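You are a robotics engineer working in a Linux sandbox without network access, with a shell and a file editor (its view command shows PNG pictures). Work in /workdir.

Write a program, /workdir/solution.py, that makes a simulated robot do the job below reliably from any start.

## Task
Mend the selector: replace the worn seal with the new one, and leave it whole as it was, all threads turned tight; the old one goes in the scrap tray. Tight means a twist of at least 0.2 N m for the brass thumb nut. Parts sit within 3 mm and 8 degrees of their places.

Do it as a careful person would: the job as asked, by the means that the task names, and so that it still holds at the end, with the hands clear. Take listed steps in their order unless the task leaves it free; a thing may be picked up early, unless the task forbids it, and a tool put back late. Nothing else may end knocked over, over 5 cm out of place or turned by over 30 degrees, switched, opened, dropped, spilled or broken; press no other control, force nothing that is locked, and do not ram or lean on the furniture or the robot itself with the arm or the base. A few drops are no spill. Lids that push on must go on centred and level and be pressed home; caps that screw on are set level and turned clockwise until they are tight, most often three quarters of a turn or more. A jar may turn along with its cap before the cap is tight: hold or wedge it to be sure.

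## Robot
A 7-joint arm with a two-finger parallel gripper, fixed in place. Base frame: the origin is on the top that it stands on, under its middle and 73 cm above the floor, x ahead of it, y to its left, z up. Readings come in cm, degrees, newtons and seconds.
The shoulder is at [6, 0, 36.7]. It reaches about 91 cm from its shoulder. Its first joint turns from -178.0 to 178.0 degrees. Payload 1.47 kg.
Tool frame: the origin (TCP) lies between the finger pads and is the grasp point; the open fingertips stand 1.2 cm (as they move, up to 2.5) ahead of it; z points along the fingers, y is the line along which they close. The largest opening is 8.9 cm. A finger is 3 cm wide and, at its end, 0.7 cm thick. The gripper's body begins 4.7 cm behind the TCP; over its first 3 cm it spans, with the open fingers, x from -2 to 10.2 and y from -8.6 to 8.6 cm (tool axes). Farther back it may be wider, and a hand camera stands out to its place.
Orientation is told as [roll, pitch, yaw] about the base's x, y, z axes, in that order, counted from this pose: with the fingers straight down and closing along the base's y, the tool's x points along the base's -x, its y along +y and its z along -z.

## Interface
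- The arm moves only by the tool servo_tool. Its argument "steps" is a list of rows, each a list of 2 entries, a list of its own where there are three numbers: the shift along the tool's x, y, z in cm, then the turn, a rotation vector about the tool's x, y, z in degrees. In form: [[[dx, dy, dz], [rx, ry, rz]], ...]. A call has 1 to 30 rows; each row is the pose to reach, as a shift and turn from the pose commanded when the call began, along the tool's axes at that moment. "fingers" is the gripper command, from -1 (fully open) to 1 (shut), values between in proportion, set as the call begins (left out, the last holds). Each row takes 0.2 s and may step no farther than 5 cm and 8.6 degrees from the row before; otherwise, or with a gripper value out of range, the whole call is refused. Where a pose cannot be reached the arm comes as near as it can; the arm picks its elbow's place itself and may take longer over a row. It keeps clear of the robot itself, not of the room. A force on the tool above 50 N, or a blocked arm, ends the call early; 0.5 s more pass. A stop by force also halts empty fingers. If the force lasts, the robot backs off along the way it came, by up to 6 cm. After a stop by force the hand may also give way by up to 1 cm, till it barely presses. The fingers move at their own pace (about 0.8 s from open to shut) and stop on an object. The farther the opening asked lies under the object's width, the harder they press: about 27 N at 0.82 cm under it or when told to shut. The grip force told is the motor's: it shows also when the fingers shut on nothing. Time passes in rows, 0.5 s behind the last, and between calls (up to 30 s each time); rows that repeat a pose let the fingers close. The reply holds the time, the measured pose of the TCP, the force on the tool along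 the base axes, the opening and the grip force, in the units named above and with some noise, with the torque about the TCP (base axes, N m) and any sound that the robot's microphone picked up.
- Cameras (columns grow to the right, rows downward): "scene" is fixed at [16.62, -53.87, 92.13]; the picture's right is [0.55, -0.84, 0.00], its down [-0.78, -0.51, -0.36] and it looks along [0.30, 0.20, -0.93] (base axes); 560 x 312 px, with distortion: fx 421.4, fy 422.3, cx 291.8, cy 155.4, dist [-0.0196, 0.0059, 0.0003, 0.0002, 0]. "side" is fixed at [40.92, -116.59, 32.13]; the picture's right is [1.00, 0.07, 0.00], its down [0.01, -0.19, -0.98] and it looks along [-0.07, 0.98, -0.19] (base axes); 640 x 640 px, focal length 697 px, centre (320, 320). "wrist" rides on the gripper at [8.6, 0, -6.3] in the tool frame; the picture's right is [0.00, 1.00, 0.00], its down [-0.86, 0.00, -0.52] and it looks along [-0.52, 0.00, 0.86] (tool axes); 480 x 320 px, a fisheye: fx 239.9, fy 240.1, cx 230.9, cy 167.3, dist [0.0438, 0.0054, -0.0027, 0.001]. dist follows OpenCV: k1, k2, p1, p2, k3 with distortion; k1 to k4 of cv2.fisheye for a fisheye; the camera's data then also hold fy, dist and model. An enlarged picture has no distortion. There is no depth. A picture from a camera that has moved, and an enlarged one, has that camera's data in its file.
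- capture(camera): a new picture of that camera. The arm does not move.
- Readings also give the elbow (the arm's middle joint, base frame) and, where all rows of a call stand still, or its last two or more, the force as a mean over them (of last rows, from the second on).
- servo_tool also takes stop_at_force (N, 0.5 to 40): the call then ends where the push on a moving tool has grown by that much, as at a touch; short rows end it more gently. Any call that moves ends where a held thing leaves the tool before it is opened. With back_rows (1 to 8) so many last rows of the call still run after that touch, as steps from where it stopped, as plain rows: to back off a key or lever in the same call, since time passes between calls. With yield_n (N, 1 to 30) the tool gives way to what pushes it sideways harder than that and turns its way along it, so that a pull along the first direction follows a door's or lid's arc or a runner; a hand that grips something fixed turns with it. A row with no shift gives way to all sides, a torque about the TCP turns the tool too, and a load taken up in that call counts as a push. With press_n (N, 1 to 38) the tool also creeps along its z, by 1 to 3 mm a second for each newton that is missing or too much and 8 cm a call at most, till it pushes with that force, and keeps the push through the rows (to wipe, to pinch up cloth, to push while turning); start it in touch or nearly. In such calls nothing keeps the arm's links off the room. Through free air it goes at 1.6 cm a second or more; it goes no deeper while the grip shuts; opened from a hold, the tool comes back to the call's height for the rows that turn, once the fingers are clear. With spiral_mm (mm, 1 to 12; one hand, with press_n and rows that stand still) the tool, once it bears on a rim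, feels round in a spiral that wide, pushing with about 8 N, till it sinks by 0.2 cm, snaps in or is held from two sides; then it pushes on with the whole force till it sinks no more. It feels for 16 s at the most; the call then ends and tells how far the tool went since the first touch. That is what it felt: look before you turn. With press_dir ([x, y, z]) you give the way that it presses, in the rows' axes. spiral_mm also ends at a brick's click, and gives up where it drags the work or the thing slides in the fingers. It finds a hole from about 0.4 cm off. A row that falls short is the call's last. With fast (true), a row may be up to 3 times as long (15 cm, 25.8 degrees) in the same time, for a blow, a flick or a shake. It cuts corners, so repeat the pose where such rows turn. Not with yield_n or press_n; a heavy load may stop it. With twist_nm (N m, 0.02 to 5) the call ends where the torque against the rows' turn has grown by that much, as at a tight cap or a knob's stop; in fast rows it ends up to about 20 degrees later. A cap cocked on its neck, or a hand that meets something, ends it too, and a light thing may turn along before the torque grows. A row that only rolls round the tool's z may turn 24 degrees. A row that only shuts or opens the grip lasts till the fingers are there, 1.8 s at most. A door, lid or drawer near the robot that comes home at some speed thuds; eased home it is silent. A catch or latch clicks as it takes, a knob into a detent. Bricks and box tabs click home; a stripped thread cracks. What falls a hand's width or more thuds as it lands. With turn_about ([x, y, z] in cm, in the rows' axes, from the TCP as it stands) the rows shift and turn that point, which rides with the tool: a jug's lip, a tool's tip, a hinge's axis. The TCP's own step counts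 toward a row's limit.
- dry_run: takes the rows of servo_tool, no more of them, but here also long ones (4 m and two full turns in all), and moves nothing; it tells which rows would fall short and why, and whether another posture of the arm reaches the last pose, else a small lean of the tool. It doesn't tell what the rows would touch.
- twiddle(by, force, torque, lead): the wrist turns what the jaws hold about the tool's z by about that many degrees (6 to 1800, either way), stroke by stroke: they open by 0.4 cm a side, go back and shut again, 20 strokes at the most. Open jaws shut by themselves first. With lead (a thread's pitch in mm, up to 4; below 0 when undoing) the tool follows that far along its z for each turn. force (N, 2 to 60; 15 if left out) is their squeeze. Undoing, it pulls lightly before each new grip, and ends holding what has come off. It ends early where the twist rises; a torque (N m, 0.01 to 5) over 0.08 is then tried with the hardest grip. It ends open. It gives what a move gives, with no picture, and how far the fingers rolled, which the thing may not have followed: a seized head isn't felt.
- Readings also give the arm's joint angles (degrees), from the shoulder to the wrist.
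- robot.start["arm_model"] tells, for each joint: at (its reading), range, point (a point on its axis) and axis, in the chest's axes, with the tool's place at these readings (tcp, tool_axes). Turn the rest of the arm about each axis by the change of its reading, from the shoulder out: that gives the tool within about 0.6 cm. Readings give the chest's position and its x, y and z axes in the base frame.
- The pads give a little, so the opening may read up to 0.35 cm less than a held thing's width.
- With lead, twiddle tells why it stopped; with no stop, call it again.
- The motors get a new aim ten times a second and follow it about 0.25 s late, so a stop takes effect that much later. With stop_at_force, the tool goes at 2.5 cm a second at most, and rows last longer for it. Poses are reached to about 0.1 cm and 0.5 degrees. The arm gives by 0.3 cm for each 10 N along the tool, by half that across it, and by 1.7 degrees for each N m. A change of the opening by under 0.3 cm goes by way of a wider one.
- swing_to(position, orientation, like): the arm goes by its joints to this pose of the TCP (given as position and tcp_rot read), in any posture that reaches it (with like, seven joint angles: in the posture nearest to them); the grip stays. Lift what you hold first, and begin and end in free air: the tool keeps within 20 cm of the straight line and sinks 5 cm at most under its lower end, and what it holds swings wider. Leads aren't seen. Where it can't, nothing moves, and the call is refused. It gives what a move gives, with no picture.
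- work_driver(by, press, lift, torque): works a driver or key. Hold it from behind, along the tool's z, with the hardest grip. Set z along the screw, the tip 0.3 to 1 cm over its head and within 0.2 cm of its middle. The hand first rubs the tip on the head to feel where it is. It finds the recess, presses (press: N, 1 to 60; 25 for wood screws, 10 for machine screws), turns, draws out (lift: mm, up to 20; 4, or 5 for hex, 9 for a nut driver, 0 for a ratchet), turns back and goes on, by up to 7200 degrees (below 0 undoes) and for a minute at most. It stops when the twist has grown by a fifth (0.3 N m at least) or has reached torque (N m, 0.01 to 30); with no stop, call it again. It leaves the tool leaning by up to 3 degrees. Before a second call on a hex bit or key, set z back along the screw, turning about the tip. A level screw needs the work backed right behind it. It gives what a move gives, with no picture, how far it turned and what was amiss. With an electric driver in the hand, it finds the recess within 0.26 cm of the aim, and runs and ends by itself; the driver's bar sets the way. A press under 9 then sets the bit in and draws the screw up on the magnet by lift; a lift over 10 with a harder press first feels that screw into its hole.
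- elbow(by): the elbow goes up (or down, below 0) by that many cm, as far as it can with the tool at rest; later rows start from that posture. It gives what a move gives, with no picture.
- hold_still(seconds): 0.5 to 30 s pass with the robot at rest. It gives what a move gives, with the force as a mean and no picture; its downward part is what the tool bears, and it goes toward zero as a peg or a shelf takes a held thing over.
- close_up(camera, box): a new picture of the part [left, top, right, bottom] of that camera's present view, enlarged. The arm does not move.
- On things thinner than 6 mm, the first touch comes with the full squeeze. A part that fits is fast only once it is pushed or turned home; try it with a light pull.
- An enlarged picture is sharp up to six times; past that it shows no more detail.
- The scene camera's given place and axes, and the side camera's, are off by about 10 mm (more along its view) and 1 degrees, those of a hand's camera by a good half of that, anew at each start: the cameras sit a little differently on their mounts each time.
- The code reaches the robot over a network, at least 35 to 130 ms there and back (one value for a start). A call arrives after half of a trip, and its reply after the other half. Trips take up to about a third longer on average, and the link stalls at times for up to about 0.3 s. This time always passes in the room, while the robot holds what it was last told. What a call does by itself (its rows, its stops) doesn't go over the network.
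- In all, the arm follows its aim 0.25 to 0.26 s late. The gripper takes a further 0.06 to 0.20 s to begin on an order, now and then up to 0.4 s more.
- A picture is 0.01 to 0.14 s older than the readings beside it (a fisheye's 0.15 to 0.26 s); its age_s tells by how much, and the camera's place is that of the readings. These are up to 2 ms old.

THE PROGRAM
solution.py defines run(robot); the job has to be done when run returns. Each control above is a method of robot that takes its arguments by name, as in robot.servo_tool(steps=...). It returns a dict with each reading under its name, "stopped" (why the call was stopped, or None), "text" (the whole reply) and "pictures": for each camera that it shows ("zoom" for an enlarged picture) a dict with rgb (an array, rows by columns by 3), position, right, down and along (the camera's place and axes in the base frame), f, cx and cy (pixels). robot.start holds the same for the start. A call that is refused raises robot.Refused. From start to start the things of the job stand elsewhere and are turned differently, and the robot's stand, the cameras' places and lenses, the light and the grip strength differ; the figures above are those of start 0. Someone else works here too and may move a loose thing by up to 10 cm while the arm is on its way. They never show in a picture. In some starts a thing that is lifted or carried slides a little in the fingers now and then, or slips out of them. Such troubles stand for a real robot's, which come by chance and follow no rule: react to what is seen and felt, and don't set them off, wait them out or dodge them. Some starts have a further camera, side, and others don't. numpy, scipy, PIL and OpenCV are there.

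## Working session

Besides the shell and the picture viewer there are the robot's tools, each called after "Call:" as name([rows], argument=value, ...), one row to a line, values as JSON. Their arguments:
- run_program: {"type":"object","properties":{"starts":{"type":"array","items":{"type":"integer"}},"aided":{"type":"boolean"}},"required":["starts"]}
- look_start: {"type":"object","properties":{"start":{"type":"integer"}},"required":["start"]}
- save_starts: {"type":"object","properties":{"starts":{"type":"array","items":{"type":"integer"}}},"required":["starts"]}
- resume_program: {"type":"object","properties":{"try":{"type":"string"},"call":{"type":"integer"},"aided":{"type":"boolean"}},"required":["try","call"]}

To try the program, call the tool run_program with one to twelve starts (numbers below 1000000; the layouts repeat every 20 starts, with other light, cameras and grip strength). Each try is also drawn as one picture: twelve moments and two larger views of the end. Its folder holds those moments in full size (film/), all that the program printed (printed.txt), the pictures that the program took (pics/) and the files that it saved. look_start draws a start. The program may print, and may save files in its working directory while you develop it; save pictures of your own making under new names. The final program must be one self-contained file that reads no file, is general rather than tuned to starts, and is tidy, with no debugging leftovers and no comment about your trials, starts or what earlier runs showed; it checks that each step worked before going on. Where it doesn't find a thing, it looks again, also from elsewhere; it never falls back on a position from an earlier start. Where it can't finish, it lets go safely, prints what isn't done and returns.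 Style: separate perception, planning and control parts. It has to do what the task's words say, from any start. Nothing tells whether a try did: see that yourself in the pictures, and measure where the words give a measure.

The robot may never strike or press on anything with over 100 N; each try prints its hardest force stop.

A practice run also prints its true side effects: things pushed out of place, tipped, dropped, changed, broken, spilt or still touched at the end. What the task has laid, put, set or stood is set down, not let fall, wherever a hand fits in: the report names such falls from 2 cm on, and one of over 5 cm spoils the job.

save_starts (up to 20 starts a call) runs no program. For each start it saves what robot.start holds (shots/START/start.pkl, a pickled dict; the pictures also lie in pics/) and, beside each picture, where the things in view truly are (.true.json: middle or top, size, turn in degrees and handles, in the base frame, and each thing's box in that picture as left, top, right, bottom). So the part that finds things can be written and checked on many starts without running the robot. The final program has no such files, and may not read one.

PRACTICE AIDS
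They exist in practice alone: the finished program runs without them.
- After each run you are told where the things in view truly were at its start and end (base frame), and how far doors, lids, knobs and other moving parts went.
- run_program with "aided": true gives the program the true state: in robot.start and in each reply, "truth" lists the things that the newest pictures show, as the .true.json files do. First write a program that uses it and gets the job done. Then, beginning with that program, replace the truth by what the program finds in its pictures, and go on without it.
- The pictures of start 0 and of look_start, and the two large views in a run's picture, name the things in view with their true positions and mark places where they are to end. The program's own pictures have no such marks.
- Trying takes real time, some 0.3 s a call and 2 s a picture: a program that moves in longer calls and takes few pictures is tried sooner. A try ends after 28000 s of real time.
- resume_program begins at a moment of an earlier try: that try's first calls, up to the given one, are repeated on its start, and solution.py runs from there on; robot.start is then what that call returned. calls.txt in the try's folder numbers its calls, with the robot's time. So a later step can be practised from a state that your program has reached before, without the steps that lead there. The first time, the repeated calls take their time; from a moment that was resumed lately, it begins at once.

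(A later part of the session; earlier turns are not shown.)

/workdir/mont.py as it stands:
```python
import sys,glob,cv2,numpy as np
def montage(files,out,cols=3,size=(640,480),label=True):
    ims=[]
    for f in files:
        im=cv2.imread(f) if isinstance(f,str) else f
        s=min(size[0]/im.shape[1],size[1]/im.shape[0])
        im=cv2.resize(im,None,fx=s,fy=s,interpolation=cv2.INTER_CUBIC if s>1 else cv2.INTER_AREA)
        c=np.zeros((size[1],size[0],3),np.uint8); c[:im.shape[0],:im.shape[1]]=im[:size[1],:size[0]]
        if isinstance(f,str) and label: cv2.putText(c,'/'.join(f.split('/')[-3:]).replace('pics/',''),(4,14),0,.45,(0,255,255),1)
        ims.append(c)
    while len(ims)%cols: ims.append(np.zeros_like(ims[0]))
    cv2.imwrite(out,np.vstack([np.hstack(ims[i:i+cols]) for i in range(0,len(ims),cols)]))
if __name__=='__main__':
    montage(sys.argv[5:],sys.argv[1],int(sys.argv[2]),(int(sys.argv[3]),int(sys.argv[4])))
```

View /workdir/v/a.png

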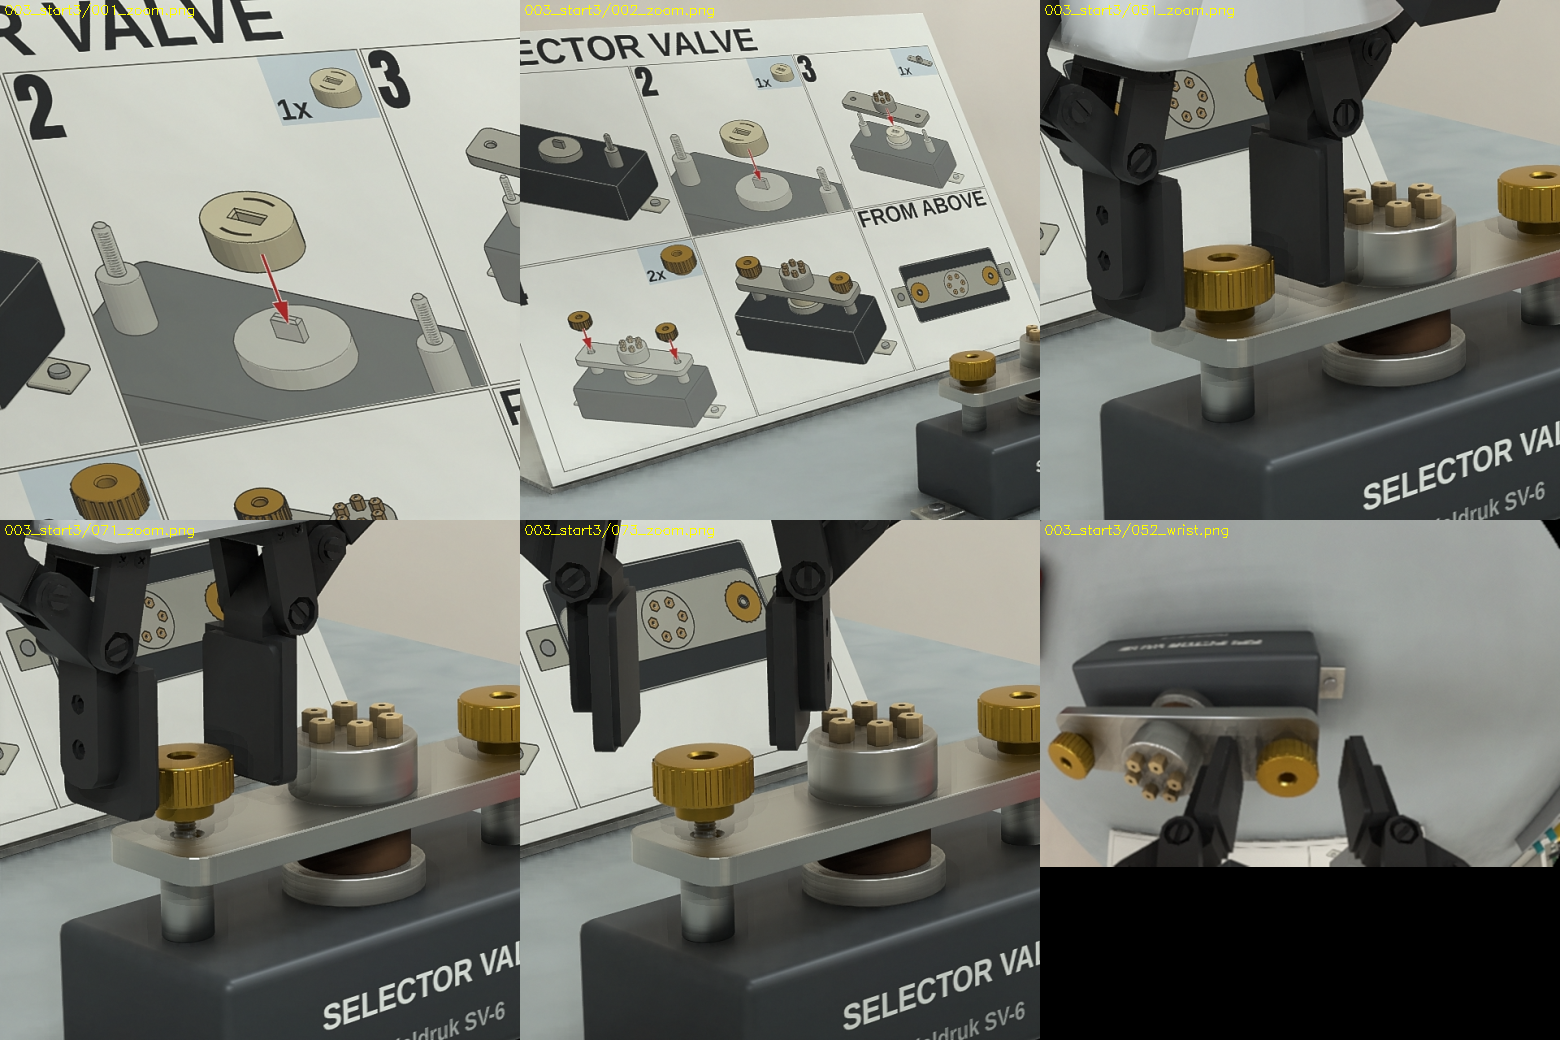

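```bash
cd /workdir; sed -n 2p runs/003_start3/printed.txt | cut -c150-700
cat > lib0.py <<'E'
import numpy as np, cv2, pickle
from scipy.spatial.transform import Rotation as Rot
np.set_printoptions(precision=3,suppress=True,linewidth=200)
R0=np.diag([-1.,1,-1])
def rot_of(rpy): return Rot.from_euler('xyz',rpy,degrees=True).as_matrix()@R0
def down(yaw): return rot_of([0,0,yaw])
Z=[[0,0,0],[0,0,0]]
class Arm:
    def __init__(s,robot):
        s.r=robot; s.last=robot.start; s.cp=s.p; s.cR=s.R
    @property
    def p(s): return np.array(s.last['position'])
    @property
    def R(s): return rot_of(s.last['tcp_rot'])
    @property
    def j7(s): return s.last['joint angles'][-1]
    def call(s,name,**k):
        r=getattr(s.r,name)(**k)
        if 'position' in r: s.last=r
        return r
    def rows(s,rows,**k):
        r=s.call('servo_tool',steps=rows,**k)
        if r['stopped'] or 'stopped in' in r['text'] or 'out of reach' in r['text'] or 'press_n' in k or 'yield_n' in k:
            s.cp=s.p; s.cR=s.R
        else:
            s.cp=s.cp+s.cR@np.array(rows[-1][0]); s.cR=s.cR@Rot.from_rotvec(rows[-1][1],degrees=True).as_matrix()
        return r
    def move(s,p=None,R=None,step=4,rstep=8,hold=0,**k):
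        p0,Ra=s.cp,s.cR
        p=p0 if p is None else np.array(p,float); R=Ra if R is None else R
        d=Ra.T@(p-p0); w=Rot.from_matrix(Ra.T@R).as_rotvec(degrees=True)
        n=max(1,int(np.ceil(max(np.linalg.norm(d)/step,np.linalg.norm(w)/rstep))))
        rows=[[(d*i/n).tolist(),(w*i/n).tolist()] for i in range(1,n+1)]
        rows+= [rows[-1]]*hold
        return s.rows(rows,**k)
    def roll(s,deg,dz=0,rstep=23,hold=0,**k):
        n=int(np.ceil(abs(deg)/rstep))
        rows=[[[0,0,dz*i/n],[0,0,deg*i/n]] for i in range(1,n+1)]
        return s.rows(rows+[rows[-1]]*hold,**k)
    def err(s): return np.r_[s.p-s.cp, Rot.from_matrix(s.R@s.cR.T).as_rotvec(degrees=True)]
    def settle(s,p,R,n=3):
        p=np.array(p,float)
        s.move(p,R)
        for i in range(n):
            e=p-s.p; w=Rot.from_matrix(R@s.R.T)
            print('    settle',e,w.as_rotvec(degrees=True))
            if np.linalg.norm(e)<.025: break
            s.move(s.cp+e,w.as_matrix()@s.cR)
def thing(r,name): return [t for t in r['truth'] if t['name']==name]
def show(tag,r):
    L=[l for l in r['text'].split('\n') if not l.startswith(('elbow','chest','joint'))]
    print('##',tag,'|',' ; '.join(L).replace('position','p').replace('wrist_force','F').replace('finger_gap','gap').replace('gripper_force','gf').replace('tcp_rot','r').replace(', ',',').replace(': ',':').replace(' ; ',' '),'|',r['stopped'] or '','j7',r.get('joint angles',[0])[-1])
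def grip(a,gap,n=1):
    return a.rows([Z]*n,fingers=float(np.clip(1-2*gap/8.9,-1,1)))
def tr(a,names):
    r=a.r.capture(camera='side')
    print('   truth',[(t['name'],t.get('centre'),t['yaw'],t.get('tilt')) for t in r['truth'] if any(n in t['name'] for n in names)])
E
cat lib0.py > solution.py; cat >> solution.py <<'E'
def run(robot):
    a=Arm(robot)
    n=[np.array(t['centre']) for t in thing(robot.start,'brass thumb nut')]
    R=down(-20)
    q=np.array([*n[0][:2],14])
    a.move(q+[0,0,10],R); print(a.err())
    a.move(q,R); print(a.err())
    for i in range(3): a.rows([Z]); print('still',a.err())
    for i in range(4): a.move(a.cp+[0.03,0,0]); print('x',a.err())
    for i in range(4): a.move(a.cp+[-0.03,0,0]); print('-x',a.err())
    for i in range(4): a.move(a.cp+[0,0,-0.3]); print('z',a.err())
    for i in range(4): a.roll(-70); print('roll',a.err(),a.j7)
    a.roll(280); print('roll',a.err(),a.j7)
    grip(a,4)
    a.settle([*n[0][:2],10.25],R,5)
    for i in range(18):
        show('g',grip(a,0))
        try: r=a.roll(-300,-0.1*300/360,hold=2)
        except robot.Refused as e:
            if i==0: print(e)
            r=a.roll(-300,hold=2)
            a.move(a.cp+[0,0,.1*300/360])
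        show('roll',r)
        if i>=8:
            r=a.move(a.cp+[0,0,.25],hold=3); show('pull',r)
            tr(a,['nut'])
            if r['mean force'][2]>-2: break
            a.move(a.cp-[0,0,.25])
        grip(a,3.5)
        a.roll(300)
    show('m',a.move(a.cp+[0,0,2],stop_at_force=8))
    robot.close_up(camera='side',box=[170,330,280,440])
    robot.capture(camera='wrist')
E
```

```text
 ; stopped in row 23: the force on the tool changed by as much as was asked; the commanded pose now lies on the row's line, as far along as the tool got | stopped in row 23: the force on the tool changed by as much as was asked; the commanded pose now lies on the row's line, as far along as the tool got j7 97.1
```

Call:
run_program(starts=[3], aided=true)

```text
start 3: the program ran to its end; ended at 116 s after 68 calls; force stops 0; side effects: valve nut0 is still touched; picture: runs/004_start3/film.png
truly, at the start (base frame, cm): new seal middle [32.5, -45.2, 0.6], turned 151.0 degrees; stator head middle [48.4, -39.2, 8.0], turned -45.0 degrees; brass thumb nut middle [44.3, -35.1, 8.1], turned -45.0 degrees; brass thumb nut middle [52.5, -43.3, 8.1], turned -45.0 degrees; worn seal middle [48.4, -39.2, 5.9], turned -45.0 degrees; scrap tray top [55.3, -59.5, 0.4], turned -78.0 degrees
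truly, at the end (base frame, cm): new seal middle [32.5, -45.2, 0.6], turned 151.0 degrees; stator head middle [48.4, -39.3, 8.0], turned -45.0 degrees; brass thumb nut middle [44.3, -35.1, 11.1], turned 135.0 degrees; brass thumb nut middle [52.5, -43.3, 8.1], turned -45.0 degrees; worn seal middle [48.4, -39.3, 5.9], turned -45.0 degrees; scrap tray top [55.3, -59.5, 0.4], turned -78.0 degrees; scrap tray middle [55.3, -59.5, 1.4], turned -78.0 degrees; leaflet middle [68.4, -16.3, 13.3], turned -41.0 degrees
7.6
## roll | time:56.2 p:[44.32,-35.16,10.56] r:[0.1,-0.2,-79.6] F:[0.6,0.3,0.3] mean force:[0.41,0.66,0.33] moment:[0.01,0.02,0.01] gap:2.5 gf:25.0 |  j7 -103.5
## g | time:61.7 p:[44.33,-35.14,10.6] r:[0.0,-0.1,-19.8] F:[-0.6,-0.8,0.1] mean force:[0.12,0.19,0.3] moment:[0.01,0.01,0.03] gap:2.52 gf:24.7 |  j7 168.0
## roll | time:65.5 p:[44.32,-35.14,10.68] r:[0.2,0.0,-79.7] F:[0.0,-0.5,0.0] mean force:[-0.54,-0.03,-0.06] moment:[-0.09,0.02,0.04] gap:2.52 gf:24.4 |  j7 -103.5
## g | time:71.3 p:[44.29,-35.12,10.72] r:[-0.1,-0.2,-19.7] F:[-0.5,-1.2,2.4] mean force:[-0.55,-0.59,0.95] moment:[0.0,0.03,0.0] gap:2.52 gf:24.8 |  j7 168.0
## roll | time:75.0 p:[44.33,-35.11,10.78] r:[0.2,-0.2,-79.5] F:[-0.2,0.5,2.1] mean force:[-0.06,0.1,2.15] moment:[-0.03,0.01,0.0] gap:2.52 gf:24.6 |  j7 -103.6
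## g | time:80.8 p:[44.29,-35.12,10.79] r:[-0.1,0.0,-19.9] F:[-0.5,-0.4,0.3] mean force:[-0.22,-0.45,0.21] moment:[0.0,0.05,-0.04] gap:2.47 gf:25.0 |  j7 168.0
## roll | time:84.6 p:[44.33,-35.09,10.88] r:[0.1,-0.4,-79.7] F:[-1.4,-0.1,2.5] mean force:[-1.79,0.21,2.26] moment:[0.02,0.03,0.0] gap:2.47 gf:25.3 |  j7 -103.0
## g | time:90.1 p:[44.33,-35.15,10.89] r:[-0.2,-0.1,-20.0] F:[0.1,-1.9,0.1] mean force:[-0.17,-0.96,0.09] moment:[-0.01,0.03,-0.01] gap:2.5 gf:24.8 |  j7 168.5
## roll | time:93.9 p:[44.35,-35.15,10.97] r:[0.1,-0.2,-79.5] F:[-0.6,-2.3,1.4] mean force:[-0.05,-1.92,2.0] moment:[0.0,0.03,0.05] gap:2.5 gf:24.8 |  j7 -103.7
## g | time:99.4 p:[44.28,-35.12,10.97] r:[0.1,-0.2,-19.7] F:[-0.3,-0.3,0.4] mean force:[0.01,-0.16,0.09] moment:[-0.04,0.0,-0.04] gap:2.53 gf:25.2 |  j7 167.3
## roll | time:103.2 p:[44.29,-35.09,11.02] r:[0.1,-0.2,-79.8] F:[0.3,0.3,-0.6] mean force:[0.16,0.23,0.5] moment:[0.05,-0.02,-0.03] gap:2.53 gf:25.1 |  j7 -103.4
## g | time:108.7 p:[44.32,-35.12,10.9] r:[-0.2,-0.1,-19.7] F:[0.6,-0.3,-0.5] mean force:[-0.13,-0.14,0.07] moment:[0.0,-0.02,-0.01] gap:2.48 gf:25.2 |  j7 167.8
## roll | time:112.5 p:[44.31,-35.14,11.03] r:[0.1,0.0,-79.8] F:[-0.5,0.3,-0.5] mean force:[-0.08,-0.06,-0.35] moment:[0.0,0.04,-0.01] gap:2.48 gf:24.9 |  j7 -103.5
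## pull | time:113.9 p:[44.31,-35.13,11.31] r:[0.1,0.0,-79.8] F:[0.2,0.6,0.1] mean force:[-0.05,0.39,-0.22] moment:[0.01,0.0,0.0] gap:2.48 gf:24.4 |  j7 -103.6
   truth [('brass thumb nut', [44.3, -35.1, 9.1], 135.0, 0), ('brass thumb nut', [52.5, -43.3, 8.1], -45.0, 0)]
## m | time:115.4 p:[44.3,-35.08,13.36] r:[0.1,0.0,-79.8] F:[0.3,0.3,-0.6] moment:[0.02,-0.04,-0.01] gap:2.48 gf:25.1 |  j7 -104.7
```

```bash
cd /workdir; cat runs/004_start3/printed.txt | cut -c1-260 | head -42
```

```text
[ 0.03  -0.13  -0.07   0.162  0.154  0.1  ]
[ 0.04  -0.11  -0.05   0.162  0.154  0.2  ]
still [ 0.01  -0.08  -0.07   0.162  0.154  0.1  ]
still [ 0.01  -0.09  -0.07   0.162  0.154  0.1  ]
still [ 0.01  -0.08  -0.07   0.162  0.154  0.1  ]
x [-0.03  -0.09  -0.07   0.162  0.154  0.1  ]
x [ 0.03  -0.07  -0.08   0.162  0.154  0.1  ]
x [-0.01  -0.07  -0.08   0.162  0.154  0.1  ]
x [ 0.06  -0.05  -0.     0.162  0.154  0.1  ]
-x [-0.01  -0.07   0.02   0.162  0.154  0.1  ]
-x [ 0.01   0.03  -0.     0.162  0.154  0.1  ]
-x [ 0.04   0.03  -0.01   0.162  0.154  0.1  ]
-x [-0.02   0.03  -0.01   0.162  0.154  0.1  ]
z [-0.04   0.04  -0.05   0.162  0.154  0.1  ]
z [ 0.02  -0.01  -0.04   0.162  0.154  0.1  ]
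z [ 0.    -0.01   0.02   0.162  0.154  0.1  ]
z [ 0.03  -0.01   0.     0.162  0.154  0.1  ]
roll [ 0.02   0.02   0.02  -0.205 -0.089  0.1  ] 103.1
roll [ 0.03  -0.02  -0.02   0.187 -0.123  0.1  ] 41.1
roll [-0.02  -0.06  -0.02   0.018 -0.098  0.2  ] -21.7
roll [ 0.    -0.09  -0.01   0.081 -0.116 -0.   ] -86.2
roll [-0.17  -0.1    0.01   0.06  -0.128 -0.1  ] 165.5
    settle [-0.04  0.1   0.02] [-0.026  0.222 -0.   ]
    settle [ 0.08 -0.07  0.04] [-0.009 -0.316  0.1  ]
    settle [-0.06 -0.07 -0.05] [-0.026  0.222 -0.   ]
    settle [-0.02  0.02 -0.02] [-0.06   0.128  0.1  ]
    settle [0.07 0.04 0.08] [-0.009 -0.316  0.1  ]
## g | time:33.1 p:[44.33,-35.15,10.29] r:[0.1,-0.2,-19.6] F:[-0.2,-0.4,0.8] mean force:[-0.29,-0.27,0.12] moment:[0.01,-0.07,-0.03] gap:2.51 gf:25.2 |  j7 166.7
## roll | time:36.9 p:[44.32,-35.12,10.37] r:[0.0,-0.4,-79.7] F:[0.0,-1.6,0.4] mean force:[0.14,-1.63,0.02] moment:[0.04,0.05,0.02] gap:2.51 gf:24.8 |  j7 -103.3
## g | time:42.6 p:[44.31,-35.13,10.49] r:[0.1,-0.2,-19.6] F:[0.5,0.4,-0.2] mean force:[0.1,0.25,0.1] moment:[-0.06,0.0,-0.04] gap:2.49 gf:25.0 |  j7 167.0
## roll | time:46.4 p:[44.33,-35.08,10.57] r:[0.3,-0.2,-79.6] F:[-2.8,0.0,3.0] mean force:[-2.0,0.13,2.83] moment:[0.02,-0.02,0.01] gap:2.49 gf:24.6 |  j7 -103.5
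## g | time:52.4 p:[44.37,-35.16,10.46] r:[-0.1,0.2,-19.7] F:[-1.2,-1.0,0.9] mean force:[-0.4,-0.09,-0.12] moment:[-0.02,0.05,-0.03] gap:2.5 gf:25.2 |  j7 167.6
## roll | time:56.2 p:[44.32,-35.16,10.56] r:[0.1,-0.2,-79.6] F:[0.6,0.3,0.3] mean force:[0.41,0.66,0.33] moment:[0.01,0.02,0.01] gap:2.5 gf:25.0 |  j7 -103.5
## g | time:61.7 p:[44.33,-35.14,10.6] r:[0.0,-0.1,-19.8] F:[-0.6,-0.8,0.1] mean force:[0.12,0.19,0.3] moment:[0.01,0.01,0.03] gap:2.52 gf:24.7 |  j7 168.0
## roll | time:65.5 p:[44.32,-35.14,10.68] r:[0.2,0.0,-79.7] F:[0.0,-0.5,0.0] mean force:[-0.54,-0.03,-0.06] moment:[-0.09,0.02,0.04] gap:2.52 gf:24.4 |  j7 -103.5
## g | time:71.3 p:[44.29,-35.12,10.72] r:[-0.1,-0.2,-19.7] F:[-0.5,-1.2,2.4] mean force:[-0.55,-0.59,0.95] moment:[0.0,0.03,0.0] gap:2.52 gf:24.8 |  j7 168.0
## roll | time:75.0 p:[44.33,-35.11,10.78] r:[0.2,-0.2,-79.5] F:[-0.2,0.5,2.1] mean force:[-0.06,0.1,2.15] moment:[-0.03,0.01,0.0] gap:2.52 gf:24.6 |  j7 -103.6
## g | time:80.8 p:[44.29,-35.12,10.79] r:[-0.1,0.0,-19.9] F:[-0.5,-0.4,0.3] mean force:[-0.22,-0.45,0.21] moment:[0.0,0.05,-0.04] gap:2.47 gf:25.0 |  j7 168.0
## roll | time:84.6 p:[44.33,-35.09,10.88] r:[0.1,-0.4,-79.7] F:[-1.4,-0.1,2.5] mean force:[-1.79,0.21,2.26] moment:[0.02,0.03,0.0] gap:2.47 gf:25.3 |  j7 -103.0
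## g | time:90.1 p:[44.33,-35.15,10.89] r:[-0.2,-0.1,-20.0] F:[0.1,-1.9,0.1] mean force:[-0.17,-0.96,0.09] moment:[-0.01,0.03,-0.01] gap:2.5 gf:24.8 |  j7 168.5
## roll | time:93.9 p:[44.35,-35.15,10.97] r:[0.1,-0.2,-79.5] F:[-0.6,-2.3,1.4] mean force:[-0.05,-1.92,2.0] moment:[0.0,0.03,0.05] gap:2.5 gf:24.8 |  j7 -103.7
## g | time:99.4 p:[44.28,-35.12,10.97] r:[0.1,-0.2,-19.7] F:[-0.3,-0.3,0.4] mean force:[0.01,-0.16,0.09] moment:[-0.04,0.0,-0.04] gap:2.53 gf:25.2 |  j7 167.3
```

```bash
cd /workdir; cat >> lib0.py <<'E'
def proj(pic,P):
    d=np.atleast_2d(P)-pic['position']; c=np.c_[d@pic['right'],d@pic['down'],d@pic['along']]
    if pic.get('model')=='fisheye':
        r=np.hypot(c[:,0],c[:,1]); t=np.arctan2(r,c[:,2]); k=pic['dist']
        td=t*(1+k[0]*t**2+k[1]*t**4+k[2]*t**6+k[3]*t**8); xy=c[:,:2]*(td/np.maximum(r,1e-9))[:,None]
    else: xy=c[:,:2]/c[:,2:]
    return np.c_[pic['f']*xy[:,0]+pic['cx'],pic.get('fy',pic['f'])*xy[:,1]+pic['cy']]
def zoom(a,cam,P,rad):
    pic=a.r.capture(camera=cam)['pictures'][cam]
    u=proj(pic,np.array(P,float))[0]; h=rad*pic['f']/np.linalg.norm(np.array(P)-pic['position'])
    H,W=pic['rgb'].shape[:2]
    return a.r.close_up(camera=cam,box=[int(max(0,u[0]-h)),int(max(0,u[1]-h)),int(min(W,u[0]+h)),int(min(H,u[1]+h))])
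E
cat lib0.py > solution.py; cat >> solution.py <<'E'
def run(robot):
    a=Arm(robot)
    c=np.array([48.44,-39.24,0]); ex=np.array([1,-1,0])/2**.5; ey=np.array([1,1,0])/2**.5
    V=lambda x,y,z: c+ex*x+ey*y+[0,0,z]
    R=down(-20)
    a.move(V(0,0,25),R)
    for sx in (-1,1):
        grip(a,4)
        a.move(V(5.8*sx,0,14),R)
        a.move(V(5.8*sx,0,10.25),R)
        for i in range(14):
            grip(a,0)
            ang=300 if i<7 else 60
            r=a.roll(-ang,-0.1*ang/360,hold=2)
            if i>=6:
                r=a.move(a.cp+[0,0,.25],hold=3); show('pull %d'%i,r)
                if r['mean force'][2]>-2: break
                a.move(a.cp-[0,0,.25])
            if i<7:
                grip(a,3.5)
                a.roll(300)
        tr(a,['nut'])
        show('m',a.move(a.cp+[0,0,3],stop_at_force=8))
        a.roll(90-a.j7)
        a.move(V(5.8*sx,0,14),down(45))
        zoom(a,'wrist',a.p-[0,0,1.8],2.5)
        a.move(V(5.8*sx+4,-9,14))
        a.move(V(5.8*sx+4,-9,4))
        show('down',a.move(V(5.8*sx+4,-9,2.6),step=.15,stop_at_force=3))
        grip(a,4.5)
        a.move(V(5.8*sx+4,-9,14),down(45))
        tr(a,['nut'])
    zoom(a,'side',V(-5.8,0,7),4)
    a.move(V(0,0,14),down(45))
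    zoom(a,'wrist',V(-5.8,0,7),3)
    grip(a,5.5)
    a.move(V(0,0,14),down(135))
    zoom(a,'wrist',V(5.8,0,7),3)
    a.move(V(0,0,8.8))
    show('g',grip(a,0))
    show('up',a.move(V(0,0,13),step=.5,stop_at_force=10,hold=3))
    a.r.capture(camera='wrist')
    zoom(a,'side',V(0,0,8),9)
    a.move(V(-14,0,13)); a.move(V(-14,0,13),down(45)); a.move(V(-14,0,4))
    show('down',a.move(V(-14,0,2),step=.15,stop_at_force=3))
    grip(a,5.5); tr(a,['stator'])
    a.move(V(-14,0,12),down(45)); 
    a.move(V(0,0,12))
    zoom(a,'wrist',V(0,0,6),3)
    a.move(V(0,0,12),down(135))
    zoom(a,'wrist',V(0,0,6),3)
    a.move(V(0,0,8.05))
    show('g',grip(a,0))
    show('up',a.move(V(0,0,13),step=.5,stop_at_force=10,hold=3))
    a.r.capture(camera='wrist')
    a.move([55.3,-59.5,13],down(102));a.move([55.3,-59.5,4.5])
    show('down',a.move([55.3,-59.5,2.5],step=.15,stop_at_force=3))
    grip(a,4.2); tr(a,['seal'])
    a.move([55.3,-59.5,12],down(102))
    a.r.capture(camera='wrist')
    grip(a,8.9)
    a.move(V(0,0,12),down(135))
    zoom(a,'wrist',V(0,0,5.5),3)
    a.move(V(0,0,12),down(45))
    zoom(a,'wrist',V(0,0,5.5),3)
    a.move(V(0,7,10),down(45))
    zoom(a,'wrist',V(0,0,5.5),3)
    zoom(a,'side',V(0,0,6),4)
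    zoom(a,'side',V(-5.8,0,7),4)
    a.move(V(0,0,14))
    s=np.array([32.5,-45.2,0])
    a.move(s+[0,0,14],down(61))
    a.move(s+[3,6,6],down(61))
    zoom(a,'wrist',s+[0,0,1.2],2.2)
    a.move(s+[0,0,6],down(61))
    zoom(a,'wrist',s+[0,0,1.2],2.2)
E
```

```text
(no output)
```

Call:
run_program(starts=[3], aided=true)

```text
start 3: the program crashed; ended at 92 s after 50 calls; force stops 0; side effects: none; picture: runs/005_start3/film.png
truly, at the start (base frame, cm): new seal middle [32.5, -45.2, 0.6], turned 151.0 degrees; stator head middle [48.4, -39.2, 8.0], turned -45.0 degrees; brass thumb nut middle [44.3, -35.1, 8.1], turned -45.0 degrees; brass thumb nut middle [52.5, -43.3, 8.1], turned -45.0 degrees; worn seal middle [48.4, -39.2, 5.9], turned -45.0 degrees; scrap tray top [55.3, -59.5, 0.4], turned -78.0 degrees
truly, at the end (base frame, cm): new seal middle [30.5, -47.2, 0.6], turned 155.0 degrees; stator head middle [48.4, -39.3, 8.0], turned -45.0 degrees; brass thumb nut middle [30.3, -37.0, 1.1], turned -51.0 degrees; brass thumb nut middle [52.5, -43.3, 8.1], turned -45.0 degrees; worn seal middle [48.4, -39.3, 5.9], turned -45.0 degrees; scrap tray top [55.3, -59.5, 0.4], turned -78.0 degrees; scrap tray middle [55.3, -59.5, 1.4], turned -78.0 degrees; leaflet middle [68.4, -16.3, 13.3], turned -41.0 degrees
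## pull 6 | time:71.1 p:[44.32,-35.1,10.77] r:[0.1,0.0,-79.6] F:[2.0,2.1,-7.4] mean force:[2.62,1.41,-6.42] moment:[0.04,-0.03,0.03] gap:2.51 gf:24.9 |  j7 -103.7
## pull 7 | time:80.5 p:[44.35,-35.15,10.85] r:[0.1,0.1,39.9] F:[0.5,-0.3,-6.0] mean force:[0.65,-0.86,-5.53] moment:[-0.05,-0.01,0.03] gap:2.53 gf:25.1 |  j7 115.1
## pull 8 | time:85.2 p:[44.3,-35.19,11.07] r:[0.0,0.2,99.8] F:[-0.5,-0.6,0.1] mean force:[0.15,0.21,-0.28] moment:[0.01,0.01,0.01] gap:2.53 gf:25.2 |  j7 61.8
   truth [('brass thumb nut', [44.3, -35.2, 8.9], 15.0, 0), ('brass thumb nut', [52.5, -43.3, 8.1], -45.0, 0)]
## m | time:87.1 p:[44.33,-35.12,14.1] r:[-0.1,0.2,99.8] F:[-0.1,-0.1,-0.4] moment:[-0.03,0.0,0.01] gap:2.53 gf:25.3 |  j7 59.4
Traceback (most recent call last):
  File "solution.py", line 98, in run
    show('down',a.move(V(5.8*sx+4,-9,2.6),step=.15,stop_at_force=3))
                ~~~~~~^^^^^^^^^^^^^^^^^^^^^^^^^^^^^^^^^^^^^^^^^^^^^
  File "solution.py", line 35, in move
    return s.rows(rows,**k)
           ~~~~~~^^^^^^^^^^
  File "solution.py", line 22, in rows
    r=s.call('servo_tool',steps=rows,**k)
  File "solution.py", line 18, in call
    r=getattr(s.r,name)(**k)
Refused: the rows must be a list of 1 to 30 entries
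```

```bash
cd /workdir; cat runs/005_start3/printed.txt | cut -c1-200 | head -20; python3 mont.py v/a.png 4 420 420 runs/005_start3/pics/*zoom.png; tail -1 runs/005_start3/calls.txt
```

```text
## pull 6 | time:71.1 p:[44.32,-35.1,10.77] r:[0.1,0.0,-79.6] F:[2.0,2.1,-7.4] mean force:[2.62,1.41,-6.42] moment:[0.04,-0.03,0.03] gap:2.51 gf:24.9 |  j7 -103.7
## pull 7 | time:80.5 p:[44.35,-35.15,10.85] r:[0.1,0.1,39.9] F:[0.5,-0.3,-6.0] mean force:[0.65,-0.86,-5.53] moment:[-0.05,-0.01,0.03] gap:2.53 gf:25.1 |  j7 115.1
## pull 8 | time:85.2 p:[44.3,-35.19,11.07] r:[0.0,0.2,99.8] F:[-0.5,-0.6,0.1] mean force:[0.15,0.21,-0.28] moment:[0.01,0.01,0.01] gap:2.53 gf:25.2 |  j7 61.8
   truth [('brass thumb nut', [44.3, -35.2, 8.9], 15.0, 0), ('brass thumb nut', [52.5, -43.3, 8.1], -45.0, 0)]
## m | time:87.1 p:[44.33,-35.12,14.1] r:[-0.1,0.2,99.8] F:[-0.1,-0.1,-0.4] moment:[-0.03,0.0,0.01] gap:2.53 gf:25.3 |  j7 59.4
Traceback (most recent call last):
  File "solution.py", line 98, in run
    show('down',a.move(V(5.8*sx+4,-9,2.6),step=.15,stop_at_force=3))
                ~~~~~~^^^^^^^^^^^^^^^^^^^^^^^^^^^^^^^^^^^^^^^^^^^^^
  File "solution.py", line 35, in move
    return s.rows(rows,**k)
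           ~~~~~~^^^^^^^^^^
  File "solution.py", line 22, in rows
    r=s.call('servo_tool',steps=rows,**k)
  File "solution.py", line 18, in call
    r=getattr(s.r,name)(**k)
49 91.9 s servo_tool
```

View /workdir/v/a.png

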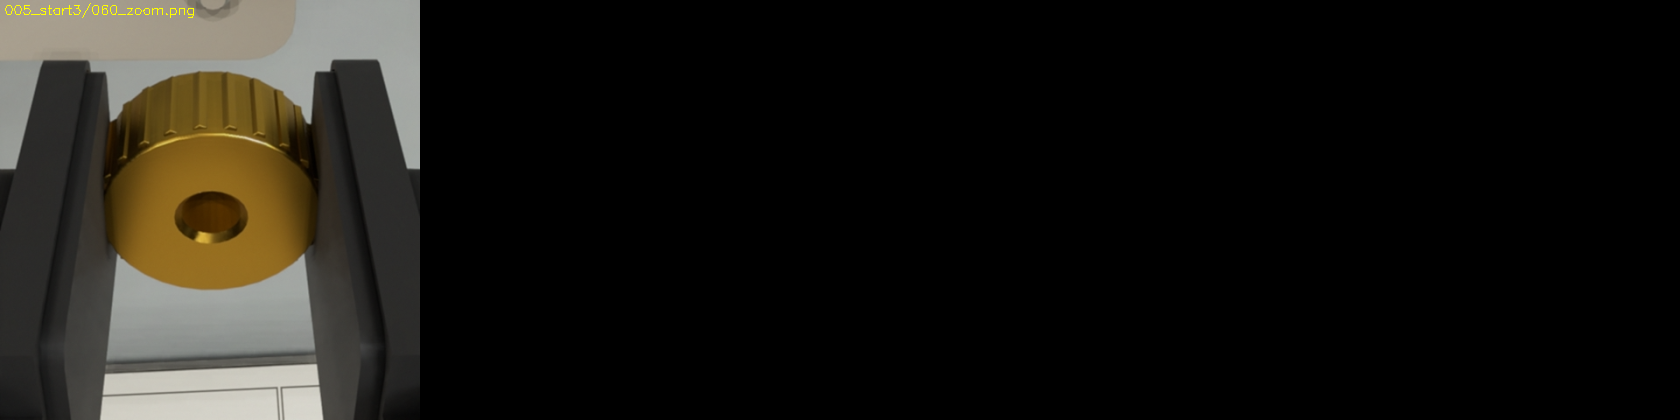

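```bash
cd /workdir; tail -9 runs/005_start3/calls.txt; ls runs/005_start3/film
```

```text
41 85.2 s servo_tool
42 85.3 s capture
43 87.1 s servo_tool
44 88.1 s servo_tool
45 89.5 s servo_tool
46 89.5 s capture
47 89.6 s close_up
48 90.8 s servo_tool
49 91.9 s servo_tool
00_0s.png
01_6s.png
02_19s.png
03_27s.png
04_33s.png
05_42s.png
06_55s.png
07_61s.png
08_70s.png
09_76s.png
10_87s.png
11_92s.png
```

View /workdir/runs/005_start3/film.png

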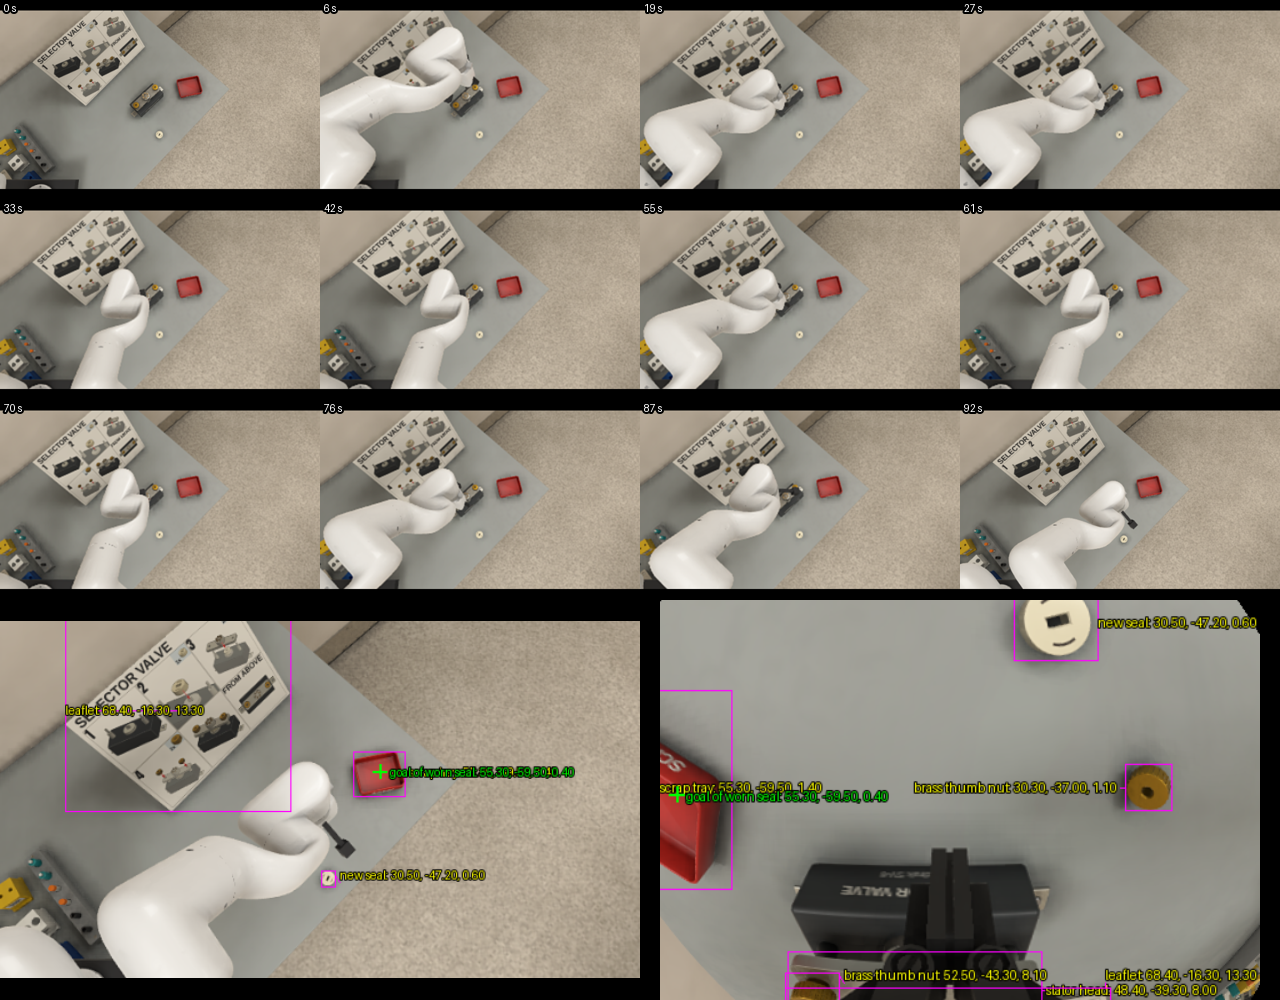

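```bash
cd /workdir; python3 - <<'E'
s=open('lib0.py').read()
s=s.replace("        if 'position' in r: s.last=r\n","        if 'position' in r: s.last=r\n        if 'sound' in r['text'] or (r['stopped'] and 'as was asked' not in r['stopped']): show('!!',r)\n")
s=s.replace("L=[l for l in r['text'].split('\\n') if not l.startswith(('elbow','chest','joint'))]","L=[l for l in r['text'].split('\\n') if not l.startswith(('elbow','chest','joint')) and l!=r['stopped']]").replace("r['stopped'] or ''","(r['stopped'] or '').split('the commanded')[0].replace('the force on the tool changed by as much as was asked','force')")
open('lib0.py','w').write(s)
t=open('solution.py').read(); t=t[t.index('def run'):]
t=t.replace("a.move(V(5.8*sx,0,14),down(45))","a.move(V(5.8*sx,0,12),down(45))").replace("a.move(V(5.8*sx+4,-9,14))","a.move(V(5.8*sx+4,-9,12),step=2)").replace("a.move(V(5.8*sx+4,-9,4))","a.move(V(5.8*sx+4,-9,4),step=2)").replace("a.cp+[0,0,3]","a.cp+[0,0,1]")
open('solution.py','w').write(s+t)
E
```

```text
(no output)
```

Call:
run_program(starts=[23], aided=true)

```text
start 23: the program crashed; ended at 226 s after 140 calls; force stops 0; side effects: valve seal worn is still touched; picture: runs/006_start23/film.png
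truly, at the start (base frame, cm): new seal middle [32.5, -45.2, 0.6], turned 151.0 degrees; stator head middle [48.4, -39.2, 8.0], turned -45.0 degrees; brass thumb nut middle [44.3, -35.1, 8.1], turned -45.0 degrees; brass thumb nut middle [52.5, -43.3, 8.1], turned -45.0 degrees; scrap tray top [55.3, -59.5, 0.4], turned -78.0 degrees
truly, at the end (base frame, cm): new seal middle [32.5, -45.2, 0.6], turned 151.0 degrees; stator head middle [38.6, -29.2, 1.5], turned -135.0 degrees; brass thumb nut middle [40.9, -44.3, 0.8], turned -36.0 degrees; brass thumb nut middle [49.0, -52.5, 0.8], turned -37.0 degrees; worn seal middle [53.6, -54.5, 10.4], turned -70.0 degrees; scrap tray top [55.9, -60.1, 0.4], turned -77.0 degrees; scrap tray middle [55.9, -60.1, 1.4], turned -77.0 degrees; leaflet middle [68.4, -16.3, 13.3], turned -41.0 degrees
4.08] moment:[-0.05,-0.09,0.03] gap:2.52 gf:28.1 |  j7 111.1
## pull 8 | time:179.4 p:[52.53,-43.34,11.08] r:[0.1,0.2,99.9] F:[-0.2,0.3,-0.6] mean force:[0.31,-0.2,-0.41] moment:[-0.03,0.03,-0.04] gap:2.52 gf:27.5 |  j7 56.5
   truth [('brass thumb nut', [40.9, -44.3, 0.8], -36.0, 0), ('brass thumb nut', [52.5, -43.3, 8.8], 16.0, 0)]
## m | time:180.4 p:[52.45,-43.32,12.2] r:[0.1,0.2,99.9] F:[-1.2,-0.6,-0.6] moment:[-0.02,0.01,-0.02] gap:2.52 gf:27.6 |  j7 56.2
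## down | time:188.0 p:[48.99,-52.51,3.19] r:[-0.1,0.1,45.1] F:[0.7,0.2,0.5] moment:[-0.02,-0.01,-0.01] gap:2.52 gf:27.7 | stopped in row 8: force;  j7 95.5
   truth [('brass thumb nut', [40.9, -44.3, 0.8], -36.0, 0), ('brass thumb nut', [49.0, -52.5, 0.8], -37.0, 0)]
## g | time:198.6 p:[48.6,-39.28,8.95] r:[0.2,0.0,134.8] F:[-2.0,-2.3,1.0] mean force:[-0.64,-0.62,0.08] moment:[-0.02,0.08,-0.07] gap:4.03 gf:28.0 |  j7 27.3
## up | time:201.5 p:[48.43,-39.32,13.02] r:[0.1,0.0,135.0] F:[0.8,0.2,-4.6] mean force:[-0.19,0.18,-4.45] moment:[-0.03,0.02,0.0] gap:4.03 gf:28.2 |  j7 25.7
## down | time:210.5 p:[38.54,-29.26,2.45] r:[0.1,-0.1,45.0] F:[0.7,-0.8,-4.5] moment:[0.03,-0.05,0.01] gap:4.03 gf:28.3 | stopped in row 13: force;  j7 120.1
   truth [('stator head', [38.6, -29.2, 1.5], -135.0, 0)]
## g | time:219.9 p:[48.49,-39.36,8.24] r:[0.0,-0.2,135.0] F:[-0.7,0.2,-0.2] mean force:[0.01,0.06,0.16] moment:[0.04,-0.01,-0.03] gap:3.2 gf:28.1 |  j7 28.9
## up | time:223.1 p:[48.4,-39.32,13.09] r:[0.0,-0.2,135.0] F:[-0.7,-0.2,0.4] mean force:[0.03,-0.1,-0.1] moment:[-0.01,0.04,-0.01] gap:3.2 gf:28.1 |  j7 26.6
Traceback (most recent call last):
  File "solution.py", line 127, in run
    show('down',a.move([55.3,-59.5,2.5],step=.15,stop_at_force=3))
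                ~~~~~~^^^^^^^^^^^^^^^^^^^^^^^^^^^^^^^^^^^^^^^^^^^
  File "solution.py", line 36, in move
    return s.rows(rows,**k)
           ~~~~~~^^^^^^^^^^
  File "solution.py", line 23, in rows
    r=s.call('servo_tool',steps=rows,**k)
  File "solution.py", line 18, in call
    r=getattr(s.r,name)(**k)
Refused: the rows must be a list of 1 to 30 entries
```

```bash
cd /workdir; cat runs/006_start23/printed.txt | cut -c1-200 | head -16; python3 mont.py v/a.png 4 420 420 runs/006_start23/pics/*zoom.png; tail -1 runs/006_start23/calls.txt
```

```text
## pull 6 | time:71.0 p:[44.34,-35.13,10.76] r:[0.2,-0.2,-80.1] F:[4.5,-2.2,-7.0] mean force:[3.64,-1.99,-6.53] moment:[-0.02,-0.04,0.03] gap:2.53 gf:28.0 |  j7 -104.3
## pull 7 | time:81.2 p:[44.34,-35.12,10.8] r:[0.1,0.2,39.9] F:[0.7,-0.1,-5.4] mean force:[1.24,-1.51,-5.26] moment:[-0.01,-0.02,0.02] gap:2.5 gf:28.1 |  j7 112.5
## pull 8 | time:85.7 p:[44.37,-35.13,11.1] r:[0.0,0.1,100.1] F:[0.8,-0.5,-0.7] mean force:[0.11,0.16,-0.77] moment:[0.03,-0.03,0.0] gap:2.5 gf:27.7 |  j7 59.0
   truth [('brass thumb nut', [44.4, -35.2, 9.0], 16.0, 0), ('brass thumb nut', [52.5, -43.3, 8.1], -45.0, 0)]
## m | time:86.8 p:[44.26,-35.06,12.07] r:[0.0,0.1,100.1] F:[-0.2,-0.7,-0.3] moment:[0.01,-0.02,-0.01] gap:2.5 gf:27.9 |  j7 58.3
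## down | time:93.6 p:[40.87,-44.28,3.67] r:[0.0,-0.1,45.0] F:[0.4,0.0,0.3] moment:[-0.01,0.0,-0.02] gap:2.5 gf:27.9 | stopped in row 5: force;  j7 99.7
   truth [('brass thumb nut', [40.9, -44.3, 0.8], -36.0, 0), ('brass thumb nut', [52.5, -43.3, 8.1], -45.0, 0)]
## pull 6 | time:165.0 p:[52.51,-43.2,10.84] r:[0.1,0.3,-79.5] F:[1.0,2.5,-5.2] mean force:[1.09,3.35,-4.29] moment:[0.06,-0.09,-0.01] gap:2.52 gf:28.0 |  j7 -114.6
## pull 7 | time:174.8 p:[52.51,-43.37,10.94] r:[0.0,0.2,39.9] F:[1.4,-0.8,-4.5] mean force:[1.71,-1.16,-4.08] moment:[-0.05,-0.09,0.03] gap:2.52 gf:28.1 |  j7 111.1
## pull 8 | time:179.4 p:[52.53,-43.34,11.08] r:[0.1,0.2,99.9] F:[-0.2,0.3,-0.6] mean force:[0.31,-0.2,-0.41] moment:[-0.03,0.03,-0.04] gap:2.52 gf:27.5 |  j7 56.5
   truth [('brass thumb nut', [40.9, -44.3, 0.8], -36.0, 0), ('brass thumb nut', [52.5, -43.3, 8.8], 16.0, 0)]
## m | time:180.4 p:[52.45,-43.32,12.2] r:[0.1,0.2,99.9] F:[-1.2,-0.6,-0.6] moment:[-0.02,0.01,-0.02] gap:2.52 gf:27.6 |  j7 56.2
## down | time:188.0 p:[48.99,-52.51,3.19] r:[-0.1,0.1,45.1] F:[0.7,0.2,0.5] moment:[-0.02,-0.01,-0.01] gap:2.52 gf:27.7 | stopped in row 8: force;  j7 95.5
   truth [('brass thumb nut', [40.9, -44.3, 0.8], -36.0, 0), ('brass thumb nut', [49.0, -52.5, 0.8], -37.0, 0)]
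## g | time:198.6 p:[48.6,-39.28,8.95] r:[0.2,0.0,134.8] F:[-2.0,-2.3,1.0] mean force:[-0.64,-0.62,0.08] moment:[-0.02,0.08,-0.07] gap:4.03 gf:28.0 |  j7 27.3
## up | time:201.5 p:[48.43,-39.32,13.02] r:[0.1,0.0,135.0] F:[0.8,0.2,-4.6] mean force:[-0.19,0.18,-4.45] moment:[-0.03,0.02,0.0] gap:4.03 gf:28.2 |  j7 25.7
139 226.1 s servo_tool
```

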